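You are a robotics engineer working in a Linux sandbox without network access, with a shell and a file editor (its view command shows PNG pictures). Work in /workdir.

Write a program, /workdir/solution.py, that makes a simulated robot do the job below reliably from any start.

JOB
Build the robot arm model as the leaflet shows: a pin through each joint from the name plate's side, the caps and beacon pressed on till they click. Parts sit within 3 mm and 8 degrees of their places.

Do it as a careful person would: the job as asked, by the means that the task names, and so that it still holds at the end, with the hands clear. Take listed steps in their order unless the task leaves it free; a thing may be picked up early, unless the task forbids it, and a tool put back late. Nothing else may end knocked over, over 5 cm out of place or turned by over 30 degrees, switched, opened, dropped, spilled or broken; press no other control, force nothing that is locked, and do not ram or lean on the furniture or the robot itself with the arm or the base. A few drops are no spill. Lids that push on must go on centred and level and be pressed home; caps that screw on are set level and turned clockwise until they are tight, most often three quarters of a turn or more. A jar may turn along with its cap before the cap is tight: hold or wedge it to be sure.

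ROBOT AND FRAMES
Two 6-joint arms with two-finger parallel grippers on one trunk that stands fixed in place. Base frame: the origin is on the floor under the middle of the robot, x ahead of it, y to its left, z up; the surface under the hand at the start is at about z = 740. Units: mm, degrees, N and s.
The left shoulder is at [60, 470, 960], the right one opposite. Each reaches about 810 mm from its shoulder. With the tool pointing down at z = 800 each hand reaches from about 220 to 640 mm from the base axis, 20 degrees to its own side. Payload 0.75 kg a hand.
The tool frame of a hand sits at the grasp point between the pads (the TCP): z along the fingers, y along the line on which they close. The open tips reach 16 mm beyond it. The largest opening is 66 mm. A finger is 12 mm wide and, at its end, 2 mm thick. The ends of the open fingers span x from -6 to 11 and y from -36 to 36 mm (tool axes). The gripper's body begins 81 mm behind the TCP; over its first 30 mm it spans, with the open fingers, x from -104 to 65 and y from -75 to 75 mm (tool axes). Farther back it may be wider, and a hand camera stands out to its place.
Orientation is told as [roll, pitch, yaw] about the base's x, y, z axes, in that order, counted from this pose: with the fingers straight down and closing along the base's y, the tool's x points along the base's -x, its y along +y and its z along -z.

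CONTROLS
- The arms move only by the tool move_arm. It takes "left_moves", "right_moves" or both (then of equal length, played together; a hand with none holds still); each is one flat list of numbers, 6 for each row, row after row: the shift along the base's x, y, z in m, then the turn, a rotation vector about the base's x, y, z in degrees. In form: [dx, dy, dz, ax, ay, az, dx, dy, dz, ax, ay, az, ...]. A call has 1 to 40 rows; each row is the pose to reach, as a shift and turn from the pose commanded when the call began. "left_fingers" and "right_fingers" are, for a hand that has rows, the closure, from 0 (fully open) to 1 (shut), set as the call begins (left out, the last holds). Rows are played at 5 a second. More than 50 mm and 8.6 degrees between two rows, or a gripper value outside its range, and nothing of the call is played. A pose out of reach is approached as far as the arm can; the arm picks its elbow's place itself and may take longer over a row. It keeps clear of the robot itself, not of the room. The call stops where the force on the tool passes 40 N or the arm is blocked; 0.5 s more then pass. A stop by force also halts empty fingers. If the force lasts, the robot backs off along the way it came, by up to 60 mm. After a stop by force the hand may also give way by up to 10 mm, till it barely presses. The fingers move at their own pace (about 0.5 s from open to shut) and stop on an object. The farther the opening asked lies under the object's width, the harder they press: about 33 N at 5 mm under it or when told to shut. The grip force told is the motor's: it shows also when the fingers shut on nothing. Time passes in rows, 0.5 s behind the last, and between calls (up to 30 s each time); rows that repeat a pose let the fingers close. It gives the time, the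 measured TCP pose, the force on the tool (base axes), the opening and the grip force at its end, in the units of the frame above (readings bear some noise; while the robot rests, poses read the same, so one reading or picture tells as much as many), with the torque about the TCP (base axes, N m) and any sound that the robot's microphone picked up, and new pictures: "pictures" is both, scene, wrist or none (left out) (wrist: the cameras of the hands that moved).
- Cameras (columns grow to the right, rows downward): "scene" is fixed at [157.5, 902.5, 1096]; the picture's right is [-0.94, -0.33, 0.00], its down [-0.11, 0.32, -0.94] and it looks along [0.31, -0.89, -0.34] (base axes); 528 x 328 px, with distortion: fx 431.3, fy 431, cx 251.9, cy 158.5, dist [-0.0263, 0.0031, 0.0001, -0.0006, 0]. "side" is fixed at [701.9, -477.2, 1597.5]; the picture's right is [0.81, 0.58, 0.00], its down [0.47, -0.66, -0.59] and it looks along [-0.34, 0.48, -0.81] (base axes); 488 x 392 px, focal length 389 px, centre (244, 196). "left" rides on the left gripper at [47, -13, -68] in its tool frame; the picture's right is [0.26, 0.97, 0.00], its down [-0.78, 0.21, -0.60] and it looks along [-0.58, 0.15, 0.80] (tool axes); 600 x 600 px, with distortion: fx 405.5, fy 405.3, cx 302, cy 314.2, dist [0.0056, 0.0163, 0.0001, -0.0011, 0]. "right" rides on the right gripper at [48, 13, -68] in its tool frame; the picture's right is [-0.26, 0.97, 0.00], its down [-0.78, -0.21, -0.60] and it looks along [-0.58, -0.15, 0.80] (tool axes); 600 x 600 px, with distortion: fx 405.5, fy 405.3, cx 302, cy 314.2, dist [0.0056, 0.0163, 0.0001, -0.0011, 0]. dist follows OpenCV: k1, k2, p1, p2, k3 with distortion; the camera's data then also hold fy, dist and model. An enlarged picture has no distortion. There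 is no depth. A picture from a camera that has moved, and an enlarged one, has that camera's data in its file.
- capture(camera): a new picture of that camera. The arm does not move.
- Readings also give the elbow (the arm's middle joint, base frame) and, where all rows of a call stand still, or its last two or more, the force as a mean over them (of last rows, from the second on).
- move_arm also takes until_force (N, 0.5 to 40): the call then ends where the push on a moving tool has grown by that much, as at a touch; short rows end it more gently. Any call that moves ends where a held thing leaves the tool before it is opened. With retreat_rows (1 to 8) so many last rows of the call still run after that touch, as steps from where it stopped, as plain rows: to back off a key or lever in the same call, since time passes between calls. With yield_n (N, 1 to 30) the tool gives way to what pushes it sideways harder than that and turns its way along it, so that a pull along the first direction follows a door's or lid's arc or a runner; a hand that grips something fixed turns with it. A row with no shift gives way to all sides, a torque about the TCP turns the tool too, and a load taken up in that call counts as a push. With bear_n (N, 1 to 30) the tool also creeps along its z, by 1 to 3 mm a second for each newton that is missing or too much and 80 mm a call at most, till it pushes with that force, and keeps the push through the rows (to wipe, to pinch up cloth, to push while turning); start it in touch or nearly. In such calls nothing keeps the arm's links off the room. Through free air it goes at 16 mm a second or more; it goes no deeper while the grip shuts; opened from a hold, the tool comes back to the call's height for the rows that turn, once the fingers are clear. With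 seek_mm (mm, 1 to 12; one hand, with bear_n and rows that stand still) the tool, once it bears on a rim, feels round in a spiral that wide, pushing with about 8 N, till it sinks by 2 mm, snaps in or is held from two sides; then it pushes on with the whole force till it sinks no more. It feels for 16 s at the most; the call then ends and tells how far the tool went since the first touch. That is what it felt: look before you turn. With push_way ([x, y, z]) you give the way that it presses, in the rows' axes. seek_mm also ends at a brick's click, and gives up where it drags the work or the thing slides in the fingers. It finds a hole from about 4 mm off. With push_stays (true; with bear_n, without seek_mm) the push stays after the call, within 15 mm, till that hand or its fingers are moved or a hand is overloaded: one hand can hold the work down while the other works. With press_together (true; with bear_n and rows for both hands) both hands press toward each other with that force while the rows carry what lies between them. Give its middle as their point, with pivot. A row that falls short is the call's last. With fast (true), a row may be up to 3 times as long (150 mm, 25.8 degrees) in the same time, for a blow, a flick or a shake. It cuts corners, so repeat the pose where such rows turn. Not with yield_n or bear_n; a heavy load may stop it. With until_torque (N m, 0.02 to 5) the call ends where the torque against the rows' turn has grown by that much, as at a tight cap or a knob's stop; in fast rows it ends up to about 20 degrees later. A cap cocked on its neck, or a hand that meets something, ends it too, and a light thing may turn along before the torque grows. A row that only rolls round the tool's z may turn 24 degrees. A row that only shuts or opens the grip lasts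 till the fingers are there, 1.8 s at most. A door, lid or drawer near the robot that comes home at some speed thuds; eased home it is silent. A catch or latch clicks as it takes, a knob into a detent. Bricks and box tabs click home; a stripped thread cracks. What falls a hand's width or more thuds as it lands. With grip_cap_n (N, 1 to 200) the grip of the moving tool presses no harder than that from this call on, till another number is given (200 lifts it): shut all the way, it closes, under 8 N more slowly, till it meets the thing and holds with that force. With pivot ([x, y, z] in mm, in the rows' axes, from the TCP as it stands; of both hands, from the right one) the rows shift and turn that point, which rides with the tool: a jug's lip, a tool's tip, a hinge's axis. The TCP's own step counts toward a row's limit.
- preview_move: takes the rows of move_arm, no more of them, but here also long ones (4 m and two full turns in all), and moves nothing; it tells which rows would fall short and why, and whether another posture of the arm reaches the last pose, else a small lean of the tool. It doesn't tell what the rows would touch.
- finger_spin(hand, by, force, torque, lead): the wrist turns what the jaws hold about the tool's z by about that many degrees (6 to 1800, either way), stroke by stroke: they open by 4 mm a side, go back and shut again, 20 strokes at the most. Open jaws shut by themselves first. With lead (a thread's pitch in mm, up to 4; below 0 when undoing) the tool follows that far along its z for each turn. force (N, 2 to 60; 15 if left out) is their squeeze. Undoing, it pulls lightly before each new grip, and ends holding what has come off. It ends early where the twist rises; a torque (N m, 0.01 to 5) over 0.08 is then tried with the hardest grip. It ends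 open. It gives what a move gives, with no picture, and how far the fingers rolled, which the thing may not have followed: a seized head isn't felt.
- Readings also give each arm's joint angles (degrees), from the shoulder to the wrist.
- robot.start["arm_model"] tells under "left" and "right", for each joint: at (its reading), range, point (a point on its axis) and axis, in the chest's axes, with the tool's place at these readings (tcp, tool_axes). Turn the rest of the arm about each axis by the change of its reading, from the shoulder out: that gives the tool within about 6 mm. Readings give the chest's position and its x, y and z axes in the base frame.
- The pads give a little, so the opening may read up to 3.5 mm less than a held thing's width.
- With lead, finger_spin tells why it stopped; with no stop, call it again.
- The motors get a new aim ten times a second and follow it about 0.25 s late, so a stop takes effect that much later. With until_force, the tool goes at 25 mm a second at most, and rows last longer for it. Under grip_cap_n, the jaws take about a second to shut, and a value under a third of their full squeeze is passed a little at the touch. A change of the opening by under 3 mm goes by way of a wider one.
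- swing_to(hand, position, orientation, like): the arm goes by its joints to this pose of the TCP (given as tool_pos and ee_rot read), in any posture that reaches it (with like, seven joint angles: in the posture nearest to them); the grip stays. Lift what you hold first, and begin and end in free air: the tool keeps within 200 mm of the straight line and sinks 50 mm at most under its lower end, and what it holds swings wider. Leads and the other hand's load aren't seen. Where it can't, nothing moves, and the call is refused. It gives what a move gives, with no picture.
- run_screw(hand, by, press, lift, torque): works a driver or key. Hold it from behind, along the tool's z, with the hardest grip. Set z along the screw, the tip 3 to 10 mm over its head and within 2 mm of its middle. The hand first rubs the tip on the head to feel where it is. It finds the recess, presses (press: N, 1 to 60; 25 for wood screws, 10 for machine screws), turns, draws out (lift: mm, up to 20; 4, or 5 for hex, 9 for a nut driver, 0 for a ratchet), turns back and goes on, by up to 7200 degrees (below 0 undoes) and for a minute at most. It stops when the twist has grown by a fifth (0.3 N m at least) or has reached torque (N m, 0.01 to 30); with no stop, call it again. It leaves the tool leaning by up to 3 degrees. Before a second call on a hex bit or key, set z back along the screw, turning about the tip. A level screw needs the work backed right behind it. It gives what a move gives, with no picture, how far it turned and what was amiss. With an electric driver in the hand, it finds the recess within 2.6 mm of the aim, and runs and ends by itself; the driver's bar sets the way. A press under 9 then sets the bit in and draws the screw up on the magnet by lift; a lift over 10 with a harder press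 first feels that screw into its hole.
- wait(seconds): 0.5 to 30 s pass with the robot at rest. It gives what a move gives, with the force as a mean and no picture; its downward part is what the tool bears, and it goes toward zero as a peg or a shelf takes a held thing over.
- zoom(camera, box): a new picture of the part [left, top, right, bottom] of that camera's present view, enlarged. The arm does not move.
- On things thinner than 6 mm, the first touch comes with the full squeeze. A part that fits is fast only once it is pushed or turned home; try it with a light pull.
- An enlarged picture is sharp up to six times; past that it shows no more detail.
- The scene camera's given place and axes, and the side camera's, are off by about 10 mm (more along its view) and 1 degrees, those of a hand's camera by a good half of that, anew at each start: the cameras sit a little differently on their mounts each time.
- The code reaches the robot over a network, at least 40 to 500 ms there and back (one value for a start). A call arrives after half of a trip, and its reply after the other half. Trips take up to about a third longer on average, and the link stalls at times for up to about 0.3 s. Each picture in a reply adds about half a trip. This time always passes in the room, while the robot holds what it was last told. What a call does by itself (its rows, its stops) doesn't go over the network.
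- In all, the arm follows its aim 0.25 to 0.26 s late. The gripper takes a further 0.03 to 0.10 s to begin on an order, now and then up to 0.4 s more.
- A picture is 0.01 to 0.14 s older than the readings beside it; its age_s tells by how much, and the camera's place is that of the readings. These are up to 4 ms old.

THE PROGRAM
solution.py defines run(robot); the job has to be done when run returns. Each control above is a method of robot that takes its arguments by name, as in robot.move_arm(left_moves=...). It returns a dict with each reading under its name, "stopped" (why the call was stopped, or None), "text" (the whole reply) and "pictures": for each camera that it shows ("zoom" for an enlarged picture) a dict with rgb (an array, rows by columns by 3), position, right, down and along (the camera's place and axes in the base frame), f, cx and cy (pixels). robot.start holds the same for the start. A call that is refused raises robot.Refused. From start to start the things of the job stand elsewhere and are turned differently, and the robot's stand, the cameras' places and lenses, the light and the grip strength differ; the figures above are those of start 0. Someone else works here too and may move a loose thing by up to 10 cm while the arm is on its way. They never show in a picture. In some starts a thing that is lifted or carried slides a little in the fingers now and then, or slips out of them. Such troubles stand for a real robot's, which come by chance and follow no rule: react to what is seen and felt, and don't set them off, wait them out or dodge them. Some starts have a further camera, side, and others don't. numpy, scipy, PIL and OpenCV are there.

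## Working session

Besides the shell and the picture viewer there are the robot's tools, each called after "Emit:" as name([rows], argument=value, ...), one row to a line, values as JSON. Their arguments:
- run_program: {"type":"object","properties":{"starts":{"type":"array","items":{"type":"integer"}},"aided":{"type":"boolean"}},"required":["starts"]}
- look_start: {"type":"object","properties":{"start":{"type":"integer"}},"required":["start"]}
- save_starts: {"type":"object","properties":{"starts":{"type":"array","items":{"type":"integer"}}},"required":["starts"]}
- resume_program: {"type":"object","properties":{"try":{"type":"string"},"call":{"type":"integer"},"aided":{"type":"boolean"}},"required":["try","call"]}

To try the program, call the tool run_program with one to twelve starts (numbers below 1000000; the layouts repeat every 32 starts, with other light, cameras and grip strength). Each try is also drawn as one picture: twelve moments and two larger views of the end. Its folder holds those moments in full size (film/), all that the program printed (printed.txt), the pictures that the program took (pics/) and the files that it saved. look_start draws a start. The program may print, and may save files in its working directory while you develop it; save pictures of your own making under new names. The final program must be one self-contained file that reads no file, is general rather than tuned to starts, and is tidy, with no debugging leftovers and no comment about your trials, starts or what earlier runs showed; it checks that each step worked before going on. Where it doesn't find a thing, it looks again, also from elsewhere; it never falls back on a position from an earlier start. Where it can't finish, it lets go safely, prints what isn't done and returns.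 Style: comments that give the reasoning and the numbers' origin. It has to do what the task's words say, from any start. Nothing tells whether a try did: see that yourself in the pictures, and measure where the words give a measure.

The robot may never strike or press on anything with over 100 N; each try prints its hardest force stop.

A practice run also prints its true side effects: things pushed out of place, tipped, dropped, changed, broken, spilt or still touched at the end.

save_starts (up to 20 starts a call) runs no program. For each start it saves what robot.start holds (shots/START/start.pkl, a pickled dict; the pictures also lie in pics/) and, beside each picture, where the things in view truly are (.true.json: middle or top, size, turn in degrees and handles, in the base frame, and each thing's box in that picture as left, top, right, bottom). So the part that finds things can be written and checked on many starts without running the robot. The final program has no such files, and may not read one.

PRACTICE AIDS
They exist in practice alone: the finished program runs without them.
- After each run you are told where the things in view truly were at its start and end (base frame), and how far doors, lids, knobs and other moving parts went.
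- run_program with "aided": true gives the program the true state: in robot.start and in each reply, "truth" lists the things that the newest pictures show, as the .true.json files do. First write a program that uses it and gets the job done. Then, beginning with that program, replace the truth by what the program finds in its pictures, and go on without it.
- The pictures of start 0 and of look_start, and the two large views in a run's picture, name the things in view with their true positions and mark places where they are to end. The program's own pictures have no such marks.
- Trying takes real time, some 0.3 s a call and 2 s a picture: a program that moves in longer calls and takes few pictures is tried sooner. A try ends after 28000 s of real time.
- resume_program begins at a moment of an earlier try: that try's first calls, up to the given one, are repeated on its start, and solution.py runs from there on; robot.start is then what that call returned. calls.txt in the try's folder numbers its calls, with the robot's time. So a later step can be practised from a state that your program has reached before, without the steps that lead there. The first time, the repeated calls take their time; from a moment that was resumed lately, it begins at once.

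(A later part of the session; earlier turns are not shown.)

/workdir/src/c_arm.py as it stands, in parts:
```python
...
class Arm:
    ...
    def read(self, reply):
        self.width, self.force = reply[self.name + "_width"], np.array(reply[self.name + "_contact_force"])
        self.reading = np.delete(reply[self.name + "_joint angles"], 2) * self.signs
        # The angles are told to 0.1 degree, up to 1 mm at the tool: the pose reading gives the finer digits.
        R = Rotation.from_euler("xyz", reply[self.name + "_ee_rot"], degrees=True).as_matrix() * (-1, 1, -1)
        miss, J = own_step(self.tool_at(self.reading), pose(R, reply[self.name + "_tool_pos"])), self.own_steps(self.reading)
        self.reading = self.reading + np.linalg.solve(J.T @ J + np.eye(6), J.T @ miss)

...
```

Emit:
run_program(starts=[238,224,225,228,230,231,232,233,234,236])

```text
start 238: the program ran to its end; ended at 1969 s after 1049 calls; force stops 0; side effects: none; picture: runs/050_start238/film.png
truly, at the start (base frame, mm): model base middle [477.0, -50.0, 760.0], turned -76.0 degrees; pale green base ring middle [644.0, 260.0, 745.0], turned 156.0 degrees; green shoulder middle [608.0, 2.0, 769.0], turned -1.0 degrees; model motor middle [329.0, -95.0, 754.0], turned 96.0 degrees; cream upper arm middle [724.0, 348.0, 747.0], turned 78.0 degrees; green forearm middle [395.0, 243.0, 764.0], turned 159.0 degrees; steel counterweight middle [648.0, -222.0, 747.0], turned -167.0 degrees; cream gripper head middle [643.0, 184.0, 753.0], turned 95.0 degrees; orange finger middle [443.0, 117.0, 774.0], turned -93.0 degrees; orange finger middle [496.0, 114.0, 774.0], turned -93.0 degrees; black joint pin middle [467.0, -226.0, 757.0], turned -93.0 degrees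; black joint pin middle [464.0, -274.0, 757.0], turned -93.0 degrees; black joint pin middle [461.0, -322.0, 757.0], turned -93.0 degrees; yellow cube middle [295.0, -258.0, 751.0], turned 164.0 degrees; green name plate middle [482.0, -377.0, 761.0], turned -3.0 degrees; blue pin cap middle [523.0, -229.0, 757.0], turned -93.0 degrees
truly, at the end (base frame, mm): model base middle [372.0, -40.0, 760.0], turned -99.0 degrees; pale green base ring middle [386.0, -7.0, 759.0], turned 83.0 degrees; green shoulder middle [387.0, 7.0, 793.0], turned -98.0 degrees; model motor middle [390.0, 34.0, 795.0], turned 62.0 degrees; cream upper arm middle [386.0, 2.0, 850.0], turned -98.0 degrees; green forearm middle [385.0, -13.0, 895.0], turned -98.0 degrees; steel counterweight middle [392.0, 46.0, 921.0], turned -83.0 degrees; cream gripper head middle [374.0, -99.0, 889.0], turned -98.0 degrees; orange finger middle [373.0, -105.0, 882.0], turned -98.0 degrees; orange finger middle [370.0, -127.0, 880.0], turned 83.0 degrees; black joint pin middle [375.0, -76.0, 887.0], turned -98.0 degrees; black joint pin middle [387.0, 11.0, 896.0], turned -98.0 degrees; black joint pin middle [384.0, -6.0, 803.0], turned -98.0 degrees; yellow cube middle [368.0, -114.0, 765.0], turned 172.0 degrees; green name plate middle [330.0, -61.0, 769.0], turned 81.0 degrees; blue pin cap middle [396.0, -78.0, 887.0], turned -98.0 degrees

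start 224: the program ran to its end; ended at 1897 s after 960 calls; force stops 0; side effects: none; picture: runs/050_start224/film.png
truly, at the start (base frame, mm): model base middle [472.0, -49.0, 760.0], turned -89.0 degrees; pale green base ring middle [361.0, 131.0, 745.0], turned -95.0 degrees; green shoulder middle [665.0, 269.0, 769.0], turned -6.0 degrees; model motor middle [617.0, -207.0, 754.0], turned 30.0 degrees; cream upper arm middle [406.0, 433.0, 747.0], turned 121.0 degrees; green forearm middle [254.0, 65.0, 761.0], turned 72.0 degrees; steel counterweight middle [341.0, -298.0, 747.0], turned 76.0 degrees; cream gripper head middle [636.0, 96.0, 753.0], turned -38.0 degrees; orange finger middle [485.0, 138.0, 774.0], turned -90.0 degrees; orange finger middle [538.0, 138.0, 774.0], turned -90.0 degrees; black joint pin middle [450.0, -213.0, 757.0], turned -90.0 degrees; black joint pin middle [450.0, -261.0, 757.0], turned -90.0 degrees; black joint pin middle [450.0, -309.0, 757.0], turned -90.0 degrees; yellow cube middle [618.0, -49.0, 751.0], turned 34.0 degrees; green name plate middle [475.0, -363.0, 761.0], turned 0.0 degrees; blue pin cap middle [507.0, -213.0, 757.0], turned -90.0 degrees
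truly, at the end (base frame, mm): model base middle [381.0, -22.0, 760.0], turned -102.0 degrees; pale green base ring middle [396.0, 10.0, 759.0], turned 29.0 degrees; green shoulder middle [399.0, 24.0, 793.0], turned -101.0 degrees; model motor middle [404.0, 50.0, 795.0], turned 113.0 degrees; cream upper arm middle [398.0, 19.0, 850.0], turned 79.0 degrees; green forearm middle [395.0, 3.0, 895.0], turned -101.0 degrees; steel counterweight middle [406.0, 62.0, 921.0], turned 51.0 degrees; cream gripper head middle [379.0, -81.0, 889.0], turned -101.0 degrees; orange finger middle [377.0, -88.0, 882.0], turned -101.0 degrees; orange finger middle [374.0, -109.0, 880.0], turned -101.0 degrees; black joint pin middle [382.0, -58.0, 887.0], turned -101.0 degrees; black joint pin middle [399.0, 28.0, 896.0], turned -101.0 degrees; black joint pin middle [395.0, 10.0, 803.0], turned -101.0 degrees; yellow cube middle [373.0, -97.0, 765.0], turned -12.0 degrees; green name plate middle [338.0, -40.0, 769.0], turned -103.0 degrees; blue pin cap middle [402.0, -62.0, 887.0], turned -101.0 degrees

start 225: the program ran to its end; ended at 2067 s after 1083 calls; force stops 0; side effects: none; picture: runs/050_start225/film.png
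truly, at the start (base frame, mm): model base middle [331.0, -27.0, 760.0], turned 57.0 degrees; pale green base ring middle [267.0, 161.0, 745.0], turned 71.0 degrees; green shoulder middle [493.0, -9.0, 769.0], turned 179.0 degrees; model motor middle [539.0, -343.0, 754.0], turned 82.0 degrees; cream upper arm middle [421.0, 286.0, 753.0], turned -109.0 degrees; green forearm middle [614.0, 206.0, 761.0], turned -86.0 degrees; steel counterweight middle [621.0, 57.0, 747.0], turned 124.0 degrees; cream gripper head middle [426.0, 437.0, 753.0], turned 127.0 degrees; orange finger middle [465.0, 144.0, 774.0], turned -91.0 degrees; orange finger middle [518.0, 143.0, 774.0], turned -91.0 degrees; black joint pin middle [384.0, -211.0, 757.0], turned -88.0 degrees; black joint pin middle [386.0, -259.0, 757.0], turned -88.0 degrees; black joint pin middle [388.0, -307.0, 757.0], turned -88.0 degrees; yellow cube middle [544.0, -118.0, 751.0], turned 131.0 degrees; green name plate middle [415.0, -360.0, 761.0], turned 2.0 degrees; blue pin cap middle [441.0, -209.0, 757.0], turned -88.0 degrees
truly, at the end (base frame, mm): model base middle [384.0, -20.0, 760.0], turned -101.0 degrees; pale green base ring middle [398.0, 13.0, 759.0], turned 90.0 degrees; green shoulder middle [401.0, 27.0, 793.0], turned -100.0 degrees; model motor middle [405.0, 53.0, 795.0], turned -28.0 degrees; cream upper arm middle [400.0, 22.0, 850.0], turned 80.0 degrees; green forearm middle [397.0, 6.0, 895.0], turned -100.0 degrees; steel counterweight middle [408.0, 65.0, 921.0], turned 49.0 degrees; cream gripper head middle [383.0, -79.0, 889.0], turned -100.0 degrees; orange finger middle [382.0, -85.0, 882.0], turned -100.0 degrees; orange finger middle [378.0, -107.0, 880.0],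 turned -100.0 degrees; black joint pin middle [386.0, -56.0, 887.0], turned -100.0 degrees; black joint pin middle [400.0, 31.0, 896.0], turned -100.0 degrees; black joint pin middle [397.0, 13.0, 803.0], turned -100.0 degrees; yellow cube middle [377.0, -94.0, 765.0], turned -11.0 degrees; green name plate middle [341.0, -39.0, 769.0], turned -101.0 degrees; blue pin cap middle [406.0, -59.0, 887.0], turned -100.0 degrees

start 228: the program ran to its end; ended at 2189 s after 970 calls; force stops 0; side effects: none; picture: runs/050_start228/film.png
truly, at the start (base frame, mm): model base middle [520.0, -59.0, 760.0], turned -11.0 degrees; pale green base ring middle [712.0, 288.0, 745.0], turned 171.0 degrees; green shoulder middle [649.0, 122.0, 769.0], turned 108.0 degrees; model motor middle [657.0, -99.0, 754.0], turned 163.0 degrees; cream upper arm middle [306.0, 45.0, 747.0], turned -78.0 degrees; green forearm middle [518.0, 373.0, 763.0], turned -127.0 degrees; steel counterweight middle [739.0, -249.0, 747.0], turned 43.0 degrees; cream gripper head middle [389.0, 169.0, 753.0], turned -70.0 degrees; orange finger middle [485.0, 138.0, 774.0], turned -90.0 degrees; orange finger middle [538.0, 138.0, 774.0], turned -90.0 degrees; black joint pin middle [465.0, -233.0, 757.0], turned -93.0 degrees; black joint pin middle [463.0, -280.0, 757.0], turned -93.0 degrees; black joint pin middle [460.0, -328.0, 757.0], turned -93.0 degrees; yellow cube middle [547.0, 65.0, 751.0], turned -108.0 degrees; green name plate middle [482.0, -384.0, 761.0], turned -3.0 degrees; blue pin cap middle [521.0, -235.0, 757.0], turned -93.0 degrees
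truly, at the end (base frame, mm): model base middle [372.0, -12.0, 760.0], turned -100.0 degrees; pale green base ring middle [386.0, 21.0, 759.0], turned 107.0 degrees; green shoulder middle [388.0, 35.0, 793.0], turned -99.0 degrees; model motor middle [392.0, 61.0, 795.0], turned -154.0 degrees; cream upper arm middle [387.0, 30.0, 850.0], turned -99.0 degrees; green forearm middle [385.0, 14.0, 895.0], turned -99.0 degrees; steel counterweight middle [394.0, 74.0, 921.0], turned 126.0 degrees; cream gripper head middle [371.0, -71.0, 889.0], turned -99.0 degrees; orange finger middle [370.0, -77.0, 882.0], turned -99.0 degrees; orange finger middle [367.0, -99.0, 880.0], turned -99.0 degrees; black joint pin middle [374.0, -48.0, 887.0], turned -99.0 degrees; black joint pin middle [387.0, 39.0, 896.0], turned -99.0 degrees; black joint pin middle [384.0, 21.0, 803.0], turned -99.0 degrees; yellow cube middle [367.0, -87.0, 765.0], turned 170.0 degrees; green name plate middle [330.0, -32.0, 769.0], turned 80.0 degrees; blue pin cap middle [394.0, -51.0, 887.0], turned -99.0 degrees

start 230: the program ran to its end; ended at 1845 s after 932 calls; force stops 0; side effects: none; picture: runs/050_start230/film.png
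truly, at the start (base frame, mm): model base middle [372.0, -72.0, 760.0], turned 30.0 degrees; pale green base ring middle [687.0, 157.0, 745.0], turned 115.0 degrees; green shoulder middle [632.0, 50.0, 769.0], turned -131.0 degrees; model motor middle [569.0, -253.0, 754.0], turned 160.0 degrees; cream upper arm middle [393.0, 203.0, 753.0], turned 161.0 degrees; green forearm middle [452.0, 340.0, 765.0], turned 84.0 degrees; steel counterweight middle [743.0, -374.0, 747.0], turned -97.0 degrees; cream gripper head middle [607.0, 230.0, 753.0], turned -68.0 degrees; orange finger middle [444.0, 106.0, 774.0], turned -101.0 degrees; orange finger middle [496.0, 96.0, 774.0], turned -101.0 degrees; black joint pin middle [345.0, -325.0, 757.0], turned -57.0 degrees; black joint pin middle [371.0, -366.0, 757.0], turned -57.0 degrees; black joint pin middle [398.0, -406.0, 757.0], turned -57.0 degrees; yellow cube middle [559.0, -164.0, 751.0], turned 168.0 degrees; green name plate middle [448.0, -437.0, 761.0], turned 33.0 degrees; blue pin cap middle [392.0, -294.0, 757.0], turned -57.0 degrees
truly, at the end (base frame, mm): model base middle [381.0, -31.0, 760.0], turned -103.0 degrees; pale green base ring middle [397.0, 0.0, 759.0], turned 32.0 degrees; green shoulder middle [400.0, 15.0, 793.0], turned -102.0 degrees; model motor middle [405.0, 41.0, 795.0], turned 144.0 degrees; cream upper arm middle [398.0, 10.0, 850.0], turned -102.0 degrees; green forearm middle [395.0, -6.0, 895.0], turned -102.0 degrees; steel counterweight middle [408.0, 53.0, 921.0], turned -50.0 degrees; cream gripper head middle [377.0, -90.0, 889.0], turned -102.0 degrees; orange finger middle [376.0, -97.0, 882.0], turned -102.0 degrees; orange finger middle [371.0, -118.0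, 880.0], turned -102.0 degrees; black joint pin middle [381.0, -67.0, 887.0], turned -102.0 degrees; black joint pin middle [399.0, 18.0, 896.0], turned -102.0 degrees; black joint pin middle [395.0, 1.0, 803.0], turned -102.0 degrees; yellow cube middle [371.0, -105.0, 765.0], turned -13.0 degrees; green name plate middle [338.0, -48.0, 769.0], turned 77.0 degrees; blue pin cap middle [401.0, -71.0, 887.0], turned -102.0 degrees

start 231: the program ran to its end; ended at 2042 s after 998 calls; force stops 0; side effects: none; picture: runs/050_start231/film.png
truly, at the start (base frame, mm): model base middle [505.0, -45.0, 760.0], turned -92.0 degrees; pale green base ring middle [643.0, 236.0, 745.0], turned -105.0 degrees; green shoulder middle [641.0, 101.0, 769.0], turned 139.0 degrees; model motor middle [414.0, -40.0, 754.0], turned 156.0 degrees; cream upper arm middle [496.0, 108.0, 751.0], turned -104.0 degrees; green forearm middle [652.0, 339.0, 761.0], turned 15.0 degrees; steel counterweight middle [647.0, -122.0, 747.0], turned 152.0 degrees; cream gripper head middle [327.0, 85.0, 753.0], turned -150.0 degrees; orange finger middle [478.0, 147.0, 774.0], turned -89.0 degrees; orange finger middle [531.0, 148.0, 774.0], turned -89.0 degrees; black joint pin middle [525.0, -215.0, 757.0], turned -83.0 degrees; black joint pin middle [531.0, -263.0, 757.0], turned -83.0 degrees; black joint pin middle [536.0, -311.0, 757.0], turned -83.0 degrees; yellow cube middle [270.0, -261.0, 751.0], turned -85.0 degrees; green name plate middle [567.0, -362.0, 761.0], turned 7.0 degrees; blue pin cap middle [582.0, -209.0, 757.0], turned -83.0 degrees
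truly, at the end (base frame, mm): model base middle [388.0, -27.0, 760.0], turned -101.0 degrees; pale green base ring middle [402.0, 6.0, 759.0], turned 170.0 degrees; green shoulder middle [405.0, 20.0, 793.0], turned -100.0 degrees; model motor middle [410.0, 46.0, 795.0], turned 152.0 degrees; cream upper arm middle [404.0, 15.0, 850.0], turned -100.0 degrees; green forearm middle [402.0, -1.0, 895.0], turned -100.0 degrees; steel counterweight middle [412.0, 59.0, 921.0], turned -144.0 degrees; cream gripper head middle [387.0, -85.0, 889.0], turned -100.0 degrees; orange finger middle [386.0, -92.0, 882.0], turned -100.0 degrees; orange finger middle [382.0, -113.0, 880.0], turned 80.0 degrees; black joint pin middle [390.0, -63.0, 887.0], turned -100.0 degrees; black joint pin middle [405.0, 24.0, 896.0], turned -100.0 degrees; black joint pin middle [401.0, 6.0, 803.0], turned -100.0 degrees; yellow cube middle [382.0, -101.0, 765.0], turned -11.0 degrees; green name plate middle [346.0, -46.0, 769.0], turned 79.0 degrees; blue pin cap middle [410.0, -66.0, 887.0], turned -100.0 degrees

start 232: the program ran to its end; ended at 1950 s after 988 calls; force stops 0; side effects: none; picture: runs/050_start232/film.png
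truly, at the start (base frame, mm): model base middle [521.0, -8.0, 760.0], turned 177.0 degrees; pale green base ring middle [325.0, 355.0, 745.0], turned 35.0 degrees; green shoulder middle [324.0, 81.0, 769.0], turned 90.0 degrees; model motor middle [509.0, -335.0, 754.0], turned -33.0 degrees; cream upper arm middle [282.0, 226.0, 747.0], turned -172.0 degrees; green forearm middle [704.0, 288.0, 761.0], turned 63.0 degrees; steel counterweight middle [559.0, -209.0, 747.0], turned -119.0 degrees; cream gripper head middle [649.0, 172.0, 753.0], turned 94.0 degrees; orange finger middle [483.0, 152.0, 774.0], turned -89.0 degrees; orange finger middle [536.0, 152.0, 774.0], turned -89.0 degrees; black joint pin middle [306.0, -251.0, 757.0], turned -61.0 degrees; black joint pin middle [329.0, -293.0, 757.0], turned -61.0 degrees; black joint pin middle [352.0, -335.0, 757.0], turned -61.0 degrees; yellow cube middle [539.0, -414.0, 751.0], turned 122.0 degrees; green name plate middle [400.0, -370.0, 761.0], turned 29.0 degrees; blue pin cap middle [355.0, -224.0, 757.0], turned -61.0 degrees
truly, at the end (base frame, mm): model base middle [395.0, -23.0, 760.0], turned -104.0 degrees; pale green base ring middle [411.0, 9.0, 759.0], turned -129.0 degrees; green shoulder middle [414.0, 23.0, 793.0], turned -103.0 degrees; model motor middle [420.0, 49.0, 795.0], turned -130.0 degrees; cream upper arm middle [414.0, 18.0, 850.0], turned -103.0 degrees; green forearm middle [410.0, 3.0, 895.0], turned -103.0 degrees; steel counterweight middle [424.0, 61.0, 921.0], turned -115.0 degrees; cream gripper head middle [391.0, -81.0, 889.0], turned -103.0 degrees; orange finger middle [389.0, -88.0, 882.0], turned -103.0 degrees; orange finger middle [384.0, -109.0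, 880.0], turned 77.0 degrees; black joint pin middle [395.0, -59.0, 887.0], turned -103.0 degrees; black joint pin middle [414.0, 27.0, 896.0], turned -103.0 degrees; black joint pin middle [410.0, 9.0, 803.0], turned -103.0 degrees; yellow cube middle [384.0, -97.0, 765.0], turned 76.0 degrees; green name plate middle [351.0, -39.0, 769.0], turned 76.0 degrees; blue pin cap middle [415.0, -63.0, 887.0], turned -103.0 degrees

start 233: the program ran to its end; ended at 2001 s after 1028 calls; force stops 0; side effects: none; picture: runs/050_start233/film.png
truly, at the start (base frame, mm): model base middle [550.0, -22.0, 760.0], turned 126.0 degrees; pale green base ring middle [625.0, 280.0, 745.0], turned -90.0 degrees; green shoulder middle [353.0, 42.0, 769.0], turned 70.0 degrees; model motor middle [384.0, -78.0, 754.0], turned 40.0 degrees; cream upper arm middle [368.0, 185.0, 750.0], turned 141.0 degrees; green forearm middle [728.0, 289.0, 761.0], turned -56.0 degrees; steel counterweight middle [412.0, -127.0, 747.0], turned 121.0 degrees; cream gripper head middle [565.0, 336.0, 755.0], turned -133.0 degrees; orange finger middle [485.0, 138.0, 774.0], turned -90.0 degrees; orange finger middle [538.0, 138.0, 774.0], turned -90.0 degrees; black joint pin middle [450.0, -213.0, 757.0], turned -90.0 degrees; black joint pin middle [450.0, -261.0, 757.0], turned -90.0 degrees; black joint pin middle [450.0, -309.0, 757.0], turned -90.0 degrees; yellow cube middle [318.0, -376.0, 751.0], turned 76.0 degrees; green name plate middle [475.0, -363.0, 761.0], turned 0.0 degrees; blue pin cap middle [507.0, -213.0, 757.0], turned -90.0 degrees
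truly, at the end (base frame, mm): model base middle [367.0, -7.0, 760.0], turned -105.0 degrees; pale green base ring middle [384.0, 24.0, 759.0], turned -27.0 degrees; green shoulder middle [388.0, 38.0, 793.0], turned -106.0 degrees; model motor middle [395.0, 64.0, 795.0], turned -4.0 degrees; cream upper arm middle [386.0, 33.0, 850.0], turned 74.0 degrees; green forearm middle [382.0, 18.0, 895.0], turned -106.0 degrees; steel counterweight middle [398.0, 75.0, 921.0], turned 106.0 degrees; cream gripper head middle [359.0, -65.0, 889.0], turned -106.0 degrees; orange finger middle [358.0, -71.0, 882.0], turned -106.0 degrees; orange finger middle [352.0, -92.0, 880.0], turned -105.0 degrees; black joint pin middle [364.0, -43.0, 887.0], turned -106.0 degrees; black joint pin middle [388.0, 42.0, 896.0], turned -106.0 degrees; black joint pin middle [383.0, 25.0, 803.0], turned -106.0 degrees; yellow cube middle [355.0, -81.0, 765.0], turned 75.0 degrees; green name plate middle [324.0, -23.0, 769.0], turned 75.0 degrees; blue pin cap middle [384.0, -48.0, 887.0], turned -106.0 degrees

start 234: the program ran to its end; ended at 1932 s after 1004 calls; force stops 0; side effects: none; picture: runs/050_start234/film.png
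truly, at the start (base frame, mm): model base middle [419.0, -38.0, 760.0], turned 158.0 degrees; pale green base ring middle [365.0, 279.0, 745.0], turned -59.0 degrees; green shoulder middle [655.0, 96.0, 769.0], turned 78.0 degrees; model motor middle [584.0, -18.0, 754.0], turned -13.0 degrees; cream upper arm middle [457.0, 127.0, 753.0], turned 20.0 degrees; green forearm middle [666.0, 355.0, 761.0], turned 99.0 degrees; steel counterweight middle [704.0, -301.0, 747.0], turned 162.0 degrees; cream gripper head middle [656.0, 235.0, 753.0], turned -16.0 degrees; orange finger middle [514.0, 148.0, 774.0], turned -90.0 degrees; orange finger middle [567.0, 148.0, 774.0], turned -90.0 degrees; black joint pin middle [546.0, -208.0, 757.0], turned -117.0 degrees; black joint pin middle [524.0, -251.0, 757.0], turned -117.0 degrees; black joint pin middle [502.0, -294.0, 757.0], turned -117.0 degrees; yellow cube middle [341.0, -234.0, 751.0], turned -61.0 degrees; green name plate middle [499.0, -353.0, 761.0], turned -27.0 degrees; blue pin cap middle [596.0, -234.0, 757.0], turned -117.0 degrees
truly, at the end (base frame, mm): model base middle [370.0, -8.0, 760.0], turned -104.0 degrees; pale green base ring middle [386.0, 23.0, 759.0], turned -178.0 degrees; green shoulder middle [389.0, 37.0, 793.0], turned -103.0 degrees; model motor middle [395.0, 63.0, 795.0], turned 27.0 degrees; cream upper arm middle [388.0, 32.0, 850.0], turned 77.0 degrees; green forearm middle [385.0, 17.0, 895.0], turned -103.0 degrees; steel counterweight middle [398.0, 76.0, 921.0], turned -116.0 degrees; cream gripper head middle [366.0, -67.0, 889.0], turned -103.0 degrees; orange finger middle [365.0, -74.0, 882.0], turned -103.0 degrees; orange finger middle [360.0, -95.0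, 880.0], turned -103.0 degrees; black joint pin middle [370.0, -44.0, 887.0], turned -103.0 degrees; black joint pin middle [389.0, 41.0, 896.0], turned -103.0 degrees; black joint pin middle [385.0, 24.0, 803.0], turned -103.0 degrees; yellow cube middle [360.0, -82.0, 765.0], turned 166.0 degrees; green name plate middle [326.0, -25.0, 769.0], turned -104.0 degrees; blue pin cap middle [390.0, -49.0, 887.0], turned -103.0 degrees

start 236: the program ran to its end; ended at 2023 s after 970 calls; force stops 0; side effects: none; picture: runs/050_start236/film.png
truly, at the start (base frame, mm): model base middle [492.0, -111.0, 760.0], turned -144.0 degrees; pale green base ring middle [536.0, 378.0, 745.0], turned 100.0 degrees; green shoulder middle [357.0, 180.0, 769.0], turned -51.0 degrees; model motor middle [335.0, -339.0, 754.0], turned 99.0 degrees; cream upper arm middle [327.0, 51.0, 747.0], turned -86.0 degrees; green forearm middle [428.0, 292.0, 753.0], turned 87.0 degrees; steel counterweight middle [703.0, -460.0, 747.0], turned -172.0 degrees; cream gripper head middle [665.0, 241.0, 753.0], turned -51.0 degrees; orange finger middle [499.0, 40.0, 774.0], turned -92.0 degrees; orange finger middle [552.0, 38.0, 774.0], turned -92.0 degrees; black joint pin middle [448.0, -292.0, 757.0], turned -90.0 degrees; black joint pin middle [448.0, -340.0, 757.0], turned -90.0 degrees; black joint pin middle [447.0, -388.0, 757.0], turned -90.0 degrees; yellow cube middle [587.0, -308.0, 751.0], turned 19.0 degrees; green name plate middle [472.0, -442.0, 761.0], turned 0.0 degrees; blue pin cap middle [504.0, -292.0, 757.0], turned -90.0 degrees
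truly, at the end (base frame, mm): model base middle [361.0, -9.0, 760.0], turned -100.0 degrees; pale green base ring middle [375.0, 23.0, 759.0], turned 75.0 degrees; green shoulder middle [378.0, 37.0, 793.0], turned -100.0 degrees; model motor middle [382.0, 63.0, 795.0], turned 77.0 degrees; cream upper arm middle [377.0, 32.0, 850.0], turned -100.0 degrees; green forearm middle [375.0, 17.0, 895.0], turned -100.0 degrees; steel counterweight middle [385.0, 76.0, 921.0], turned -115.0 degrees; cream gripper head middle [360.0, -68.0, 889.0], turned -100.0 degrees; orange finger middle [359.0, -75.0, 882.0], turned -100.0 degrees; orange finger middle [356.0, -97.0, 880.0], turned -99.0 degrees; black joint pin middle [363.0, -45.0, 887.0], turned -100.0 degrees; black joint pin middle [378.0, 41.0, 896.0], turned -100.0 degrees; black joint pin middle [374.0, 24.0, 803.0], turned -100.0 degrees; yellow cube middle [356.0, -84.0, 765.0], turned -100.0 degrees; green name plate middle [319.0, -29.0, 769.0], turned 80.0 degrees; blue pin cap middle [383.0, -49.0, 887.0], turned -100.0 degrees
```

```bash
cd /workdir; dev/sm 050 20 | grep -v "^$" | sed -E 's/[0-9]+ aside [^;]*;//g'; grep -h -A6 BENT runs/050*/log.txt | grep -v look | cut -c1-90 | head -20; cat > /tmp/t8.py <<'E'
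import glob,re,numpy as np
np.set_printoptions(precision=2,suppress=True,linewidth=200)
D={}
for run in sorted(glob.glob('/workdir/runs/050*')):
    for m in re.finditer(r'TRIAL (\w+) ([\d.]+) (\d) \[(.*?)\] \[(.*?)\] \[(.*?)\] ([-\d.]+)',open(run+'/log.txt').read()):
        D.setdefault(m[1],[]).append(np.r_[float(m[2]),int(m[3]),np.array(m[4].split(),float),np.array(m[5].split(),float),np.array(m[6].split(),float),float(m[7]),int(run[-3:])])
for k,v in D.items():
    v=np.array(v);print(k,{int(r):f'{int(v[v[:,-1]==r,1].sum())}' for r in np.unique(v[:,-1])})
    for r in (0,.5,1):
        w=v[v[:,0]==r];ok=w[:,1]>0
        print(' r',r,ok.sum(),'/',len(w),'start ok',w[ok,2:5].mean(0),'fail',w[~ok,2:5].mean(0) if (~ok).any() else '','end ok',w[ok,5:8].mean(0),w[ok,5:8].std(0),'fail',w[~ok,5:8].mean(0) if (~ok).any() else '')
    for wy in sorted(set(map(tuple,v[:,9:11]))):
        w=v[(v[:,9:11]==wy).all(1)];print('   way',np.array(wy),int(w[:,1].sum()),'/',len(w),end=';')
    a=np.hypot(v[:,2],v[:,3]);print([f'{int(v[(a>=l)&(a<l+.5),1].sum())}/{((a>=l)&(a<l+.5)).sum()}' for l in (0,.5,1)])
E
python /tmp/t8.py
```

```text
== 050_start224 947 1858s CHECKPOINT base cpu 248 1
== 050_start225 1070 2030s CHECKPOINT base cpu 250 1
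45 base is not where it was;88 base is not to be found;
== 050_start228 957 2148s CHECKPOINT base cpu 294 1
44 upper arm is not where it was;169 STUCK;901 right arm cannot go straight there;
== 050_start230 919 1807s CHECKPOINT base cpu 251 1
138 STUCK;661 wrist pin is not where it was;
== 050_start231 985 2002s CHECKPOINT base cpu 252 1
692 fingers shut to 0 mm on the wrist cap;
== 050_start232 975 1913s CHECKPOINT base cpu 264 1
926 STUCK;935 STUCK;
== 050_start233 1015 1962s CHECKPOINT base cpu 252 1
610 right arm cannot go straight there;
== 050_start234 991 1896s CHECKPOINT base cpu 255 1
925 STUCK;940 STUCK;949 STUCK;
== 050_start236 957 1983s CHECKPOINT base cpu 252 1
697 STUCK;
== 050_start238 1036 1932s CHECKPOINT base cpu 281 1
59 base is not where it was;355 STUCK;
224 4/4 225 4/4 228 4/4 230 4/4 231 4/4 232 4/4 233 4/4 234 4/4 236 4/4 238 4/4 
652 1301s BENT [ 2.8 -0.2  0.4]
655 1304s at [-0.8  0.2  2.3] [ 0.3  0.3 -0. ] [3.2 4.5 0. ]
660 1312s sits wrist pin [ 0.2 -0.   1.6 -0.2 -0.5  0. ]
--
673 1508s BENT [ 2.6 -1.4  0.4]
676 1511s at [-0.3  1.1  2.5] [0.3 0.6 0. ] [ 1.8  3.6 -1. ]
681 1520s sits wrist pin [ 0.1 -0.   2.5  1.  -0.8 -0. ]
--
675 1368s BENT [ 3.  -0.7  1.1]
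678 1371s at [0.  1.  1.9] [ 1.3  0.8 -0. ] [ 4.2  6.6 -1.1]
683 1379s sits wrist pin [-0.4 -0.2  1.4  0.8 -1.5 -0. ]
--
658 1307s BENT [ 3.9 -1.2 -0.8]
661 1310s at [-0.1  0.7  5. ] [ 1.2 -1.4 -0. ] [ 7.7 12.2  0.7]
666 1318s sits wrist pin [-0.5 -0.8  5.   3.3 -1.7 -0. ]
--
714 1410s BENT [ 2.7 -0.8 -1. ]
717 1412s at [-0.8  1.4  2.3] [1.2 0.6 0. ] [ 1.9  2.  -3.6]
722 1420s sits wrist pin [-0.1 -0.   1.8 -0.5 -0.2 -0. ]
--
motor {224: '5', 225: '5', 228: '6', 230: '5', 231: '5', 232: '6', 233: '5', 234: '6', 236: '6', 238: '6'}
 r 0 19 / 20 start ok [-0.38  0.06 17.25] fail [ 1.3 -0.2 15.5] end ok [ 0.39 -0.21  6.54] [0.47 0.45 0.74] fail [ 0.1  1.7 11.2]
 r 0.5 17 / 20 start ok [-0.12  0.1  16.59] fail [ 0.67 -0.07 16.  ] end ok [-0.01 -0.26  5.88] [0.88 0.43 1.09] fail [-2.03  0.37 11.13]
 r 1 19 / 20 start ok [-0.2  -0.01 16.74] fail [-0.3 -0.4 15.9] end ok [-0.35 -0.02  6.52] [0.7  0.61 1.21] fail [-2.1  1.5 11.2]
   way [-1.  1.] 20 / 20;   way [ 1. -1.] 14 / 16;   way [1. 1.] 21 / 24;['12/13', '27/29', '16/18']
counterweight {224: '11', 225: '12', 228: '12', 230: '10', 231: '12', 232: '11', 233: '10', 234: '12', 236: '12', 238: '10'}
 r 0 36 / 40 start ok [-0.47  0.25 16.23] fail [-0.15 -0.38 16.48] end ok [0.56 0.35 5.89] [0.41 0.76 1.24] fail [-0.55  0.38  7.65]
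 r 0.5 39 / 40 start ok [-0.26 -0.   16.59] fail [-0.7 -0.1 15.9] end ok [0.22 0.   5.27] [0.63 0.82 1.91] fail [-0.4 -0.1  8.5]
 r 1 37 / 40 start ok [-0.51 -0.15 16.3 ] fail [-0.4   0.1  17.23] end ok [ 0.27 -0.1   5.81] [0.71 0.73 2.19] fail [-1.2   0.1   9.43]
   way [-1.  1.] 55 / 61;   way [ 1. -1.] 54 / 56;   way [1. 1.] 3 / 3;['28/30', '50/54', '29/31']
beacon {224: '4', 225: '5', 228: '6', 230: '5', 231: '9', 232: '5', 233: '6', 234: '8', 236: '7', 238: '8'}
 r 0 18 / 39 start ok [ 0.29  0.17 13.66] fail [-0.37  0.12 14.15] end ok [-0.52 -0.07  4.65] [0.51 0.32 0.94] fail [-2.38  0.34  8.92]
 r 0.5 17 / 40 start ok [-0.15  0.09 14.38] fail [ 0.04  0.46 13.86] end ok [-0.48  0.16  4.87] [0.44 0.38 1.36] fail [-2.28  0.76  8.97]
 r 1 28 / 40 start ok [ 0.09  0.29 13.95] fail [ 0.16 -0.1  13.61] end ok [-0.11  0.13  4.53] [0.34 0.33 1.32] fail [-1.73  1.    8.97]
   way [-1. -1.] 1 / 3;   way [-1.  1.] 12 / 22;   way [ 1. -1.] 33 / 55;   way [1. 1.] 17 / 39;['8/22', '28/49', '26/47']
```

```bash
cd /workdir && ls && ls dev src && cat dev/build.py && wc -l src/*.py && grep -n "#DEV" src/*.py | wc -l
```

```text
dev
pics
runs
shots
solution.py
src
start0
dev:
D.pkl
at.py
basic.py
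beacon.py
beacon2.py
build.py
c1.py
col.pkl
col.py
col2.py
crop.py
dv.py
f1.py
f2.py
f3.py
f4.py
f5.py
f6.py
f7.py
fit0.py
fw.py
fw2.py
fw3.py
fx.pkl
fx.py
fy.py
fz.py
g1.py
g2.py
g3.py
g4.py
g5.py
go
h.py
js.py
lay.pkl
lay.py
layouts.pkl
lc
lg
lint.py
lw
m1.py
m10.py
m11.py
m2.py
m3.py
m4.py
m5.py
m6.py
m7.py
m8.py
m9.py
mo
mont.py
p1.py
p10.py
p11.py
p12.py
p2.py
p3.py
p4.py
p5.py
p6.py
p7.py
p8.py
p9.py
q.py
rep.py
s1.py
s2.py
sc.py
shapes_fit.py
sm
st
sv.py
t1.py
t10.py
t11.py
t12.py
t2.py
t3.py
t4.py
t5.py
t6.py
t7.py
t8.py
t9.py
tr.py
tr2.py
tt.py
tune.py
v1.py
v2.py
v3.py
v4.py
ways.pkl
wrap.py
x1.py
zc.py

src:
a_geom.py
b_parts.py
c_arm.py
d_see.py
e_plan.py
f_job.py
"""usage: build.py [extra.py ...]  -> concatenates src/*.py (+ extras) into solution.py"""
import glob,re,sys,os
os.chdir('/workdir')
out=''
for f in sorted(glob.glob('src/*.py'))+sys.argv[1:]:
    s=open(f).read();s=re.sub(r'^from [a-z]_\w+ import \*\n','',s,flags=re.M);out+=('\n\n' if out else '')+s.strip('\n')+'\n'
open('solution.py','w').write(out);compile(out,'solution.py','exec');print(len(out.split('\n')),'lines')
   240 src/a_geom.py
   243 src/b_parts.py
   257 src/c_arm.py
   499 src/d_see.py
   534 src/e_plan.py
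   670 src/f_job.py
  2443 total
38
```

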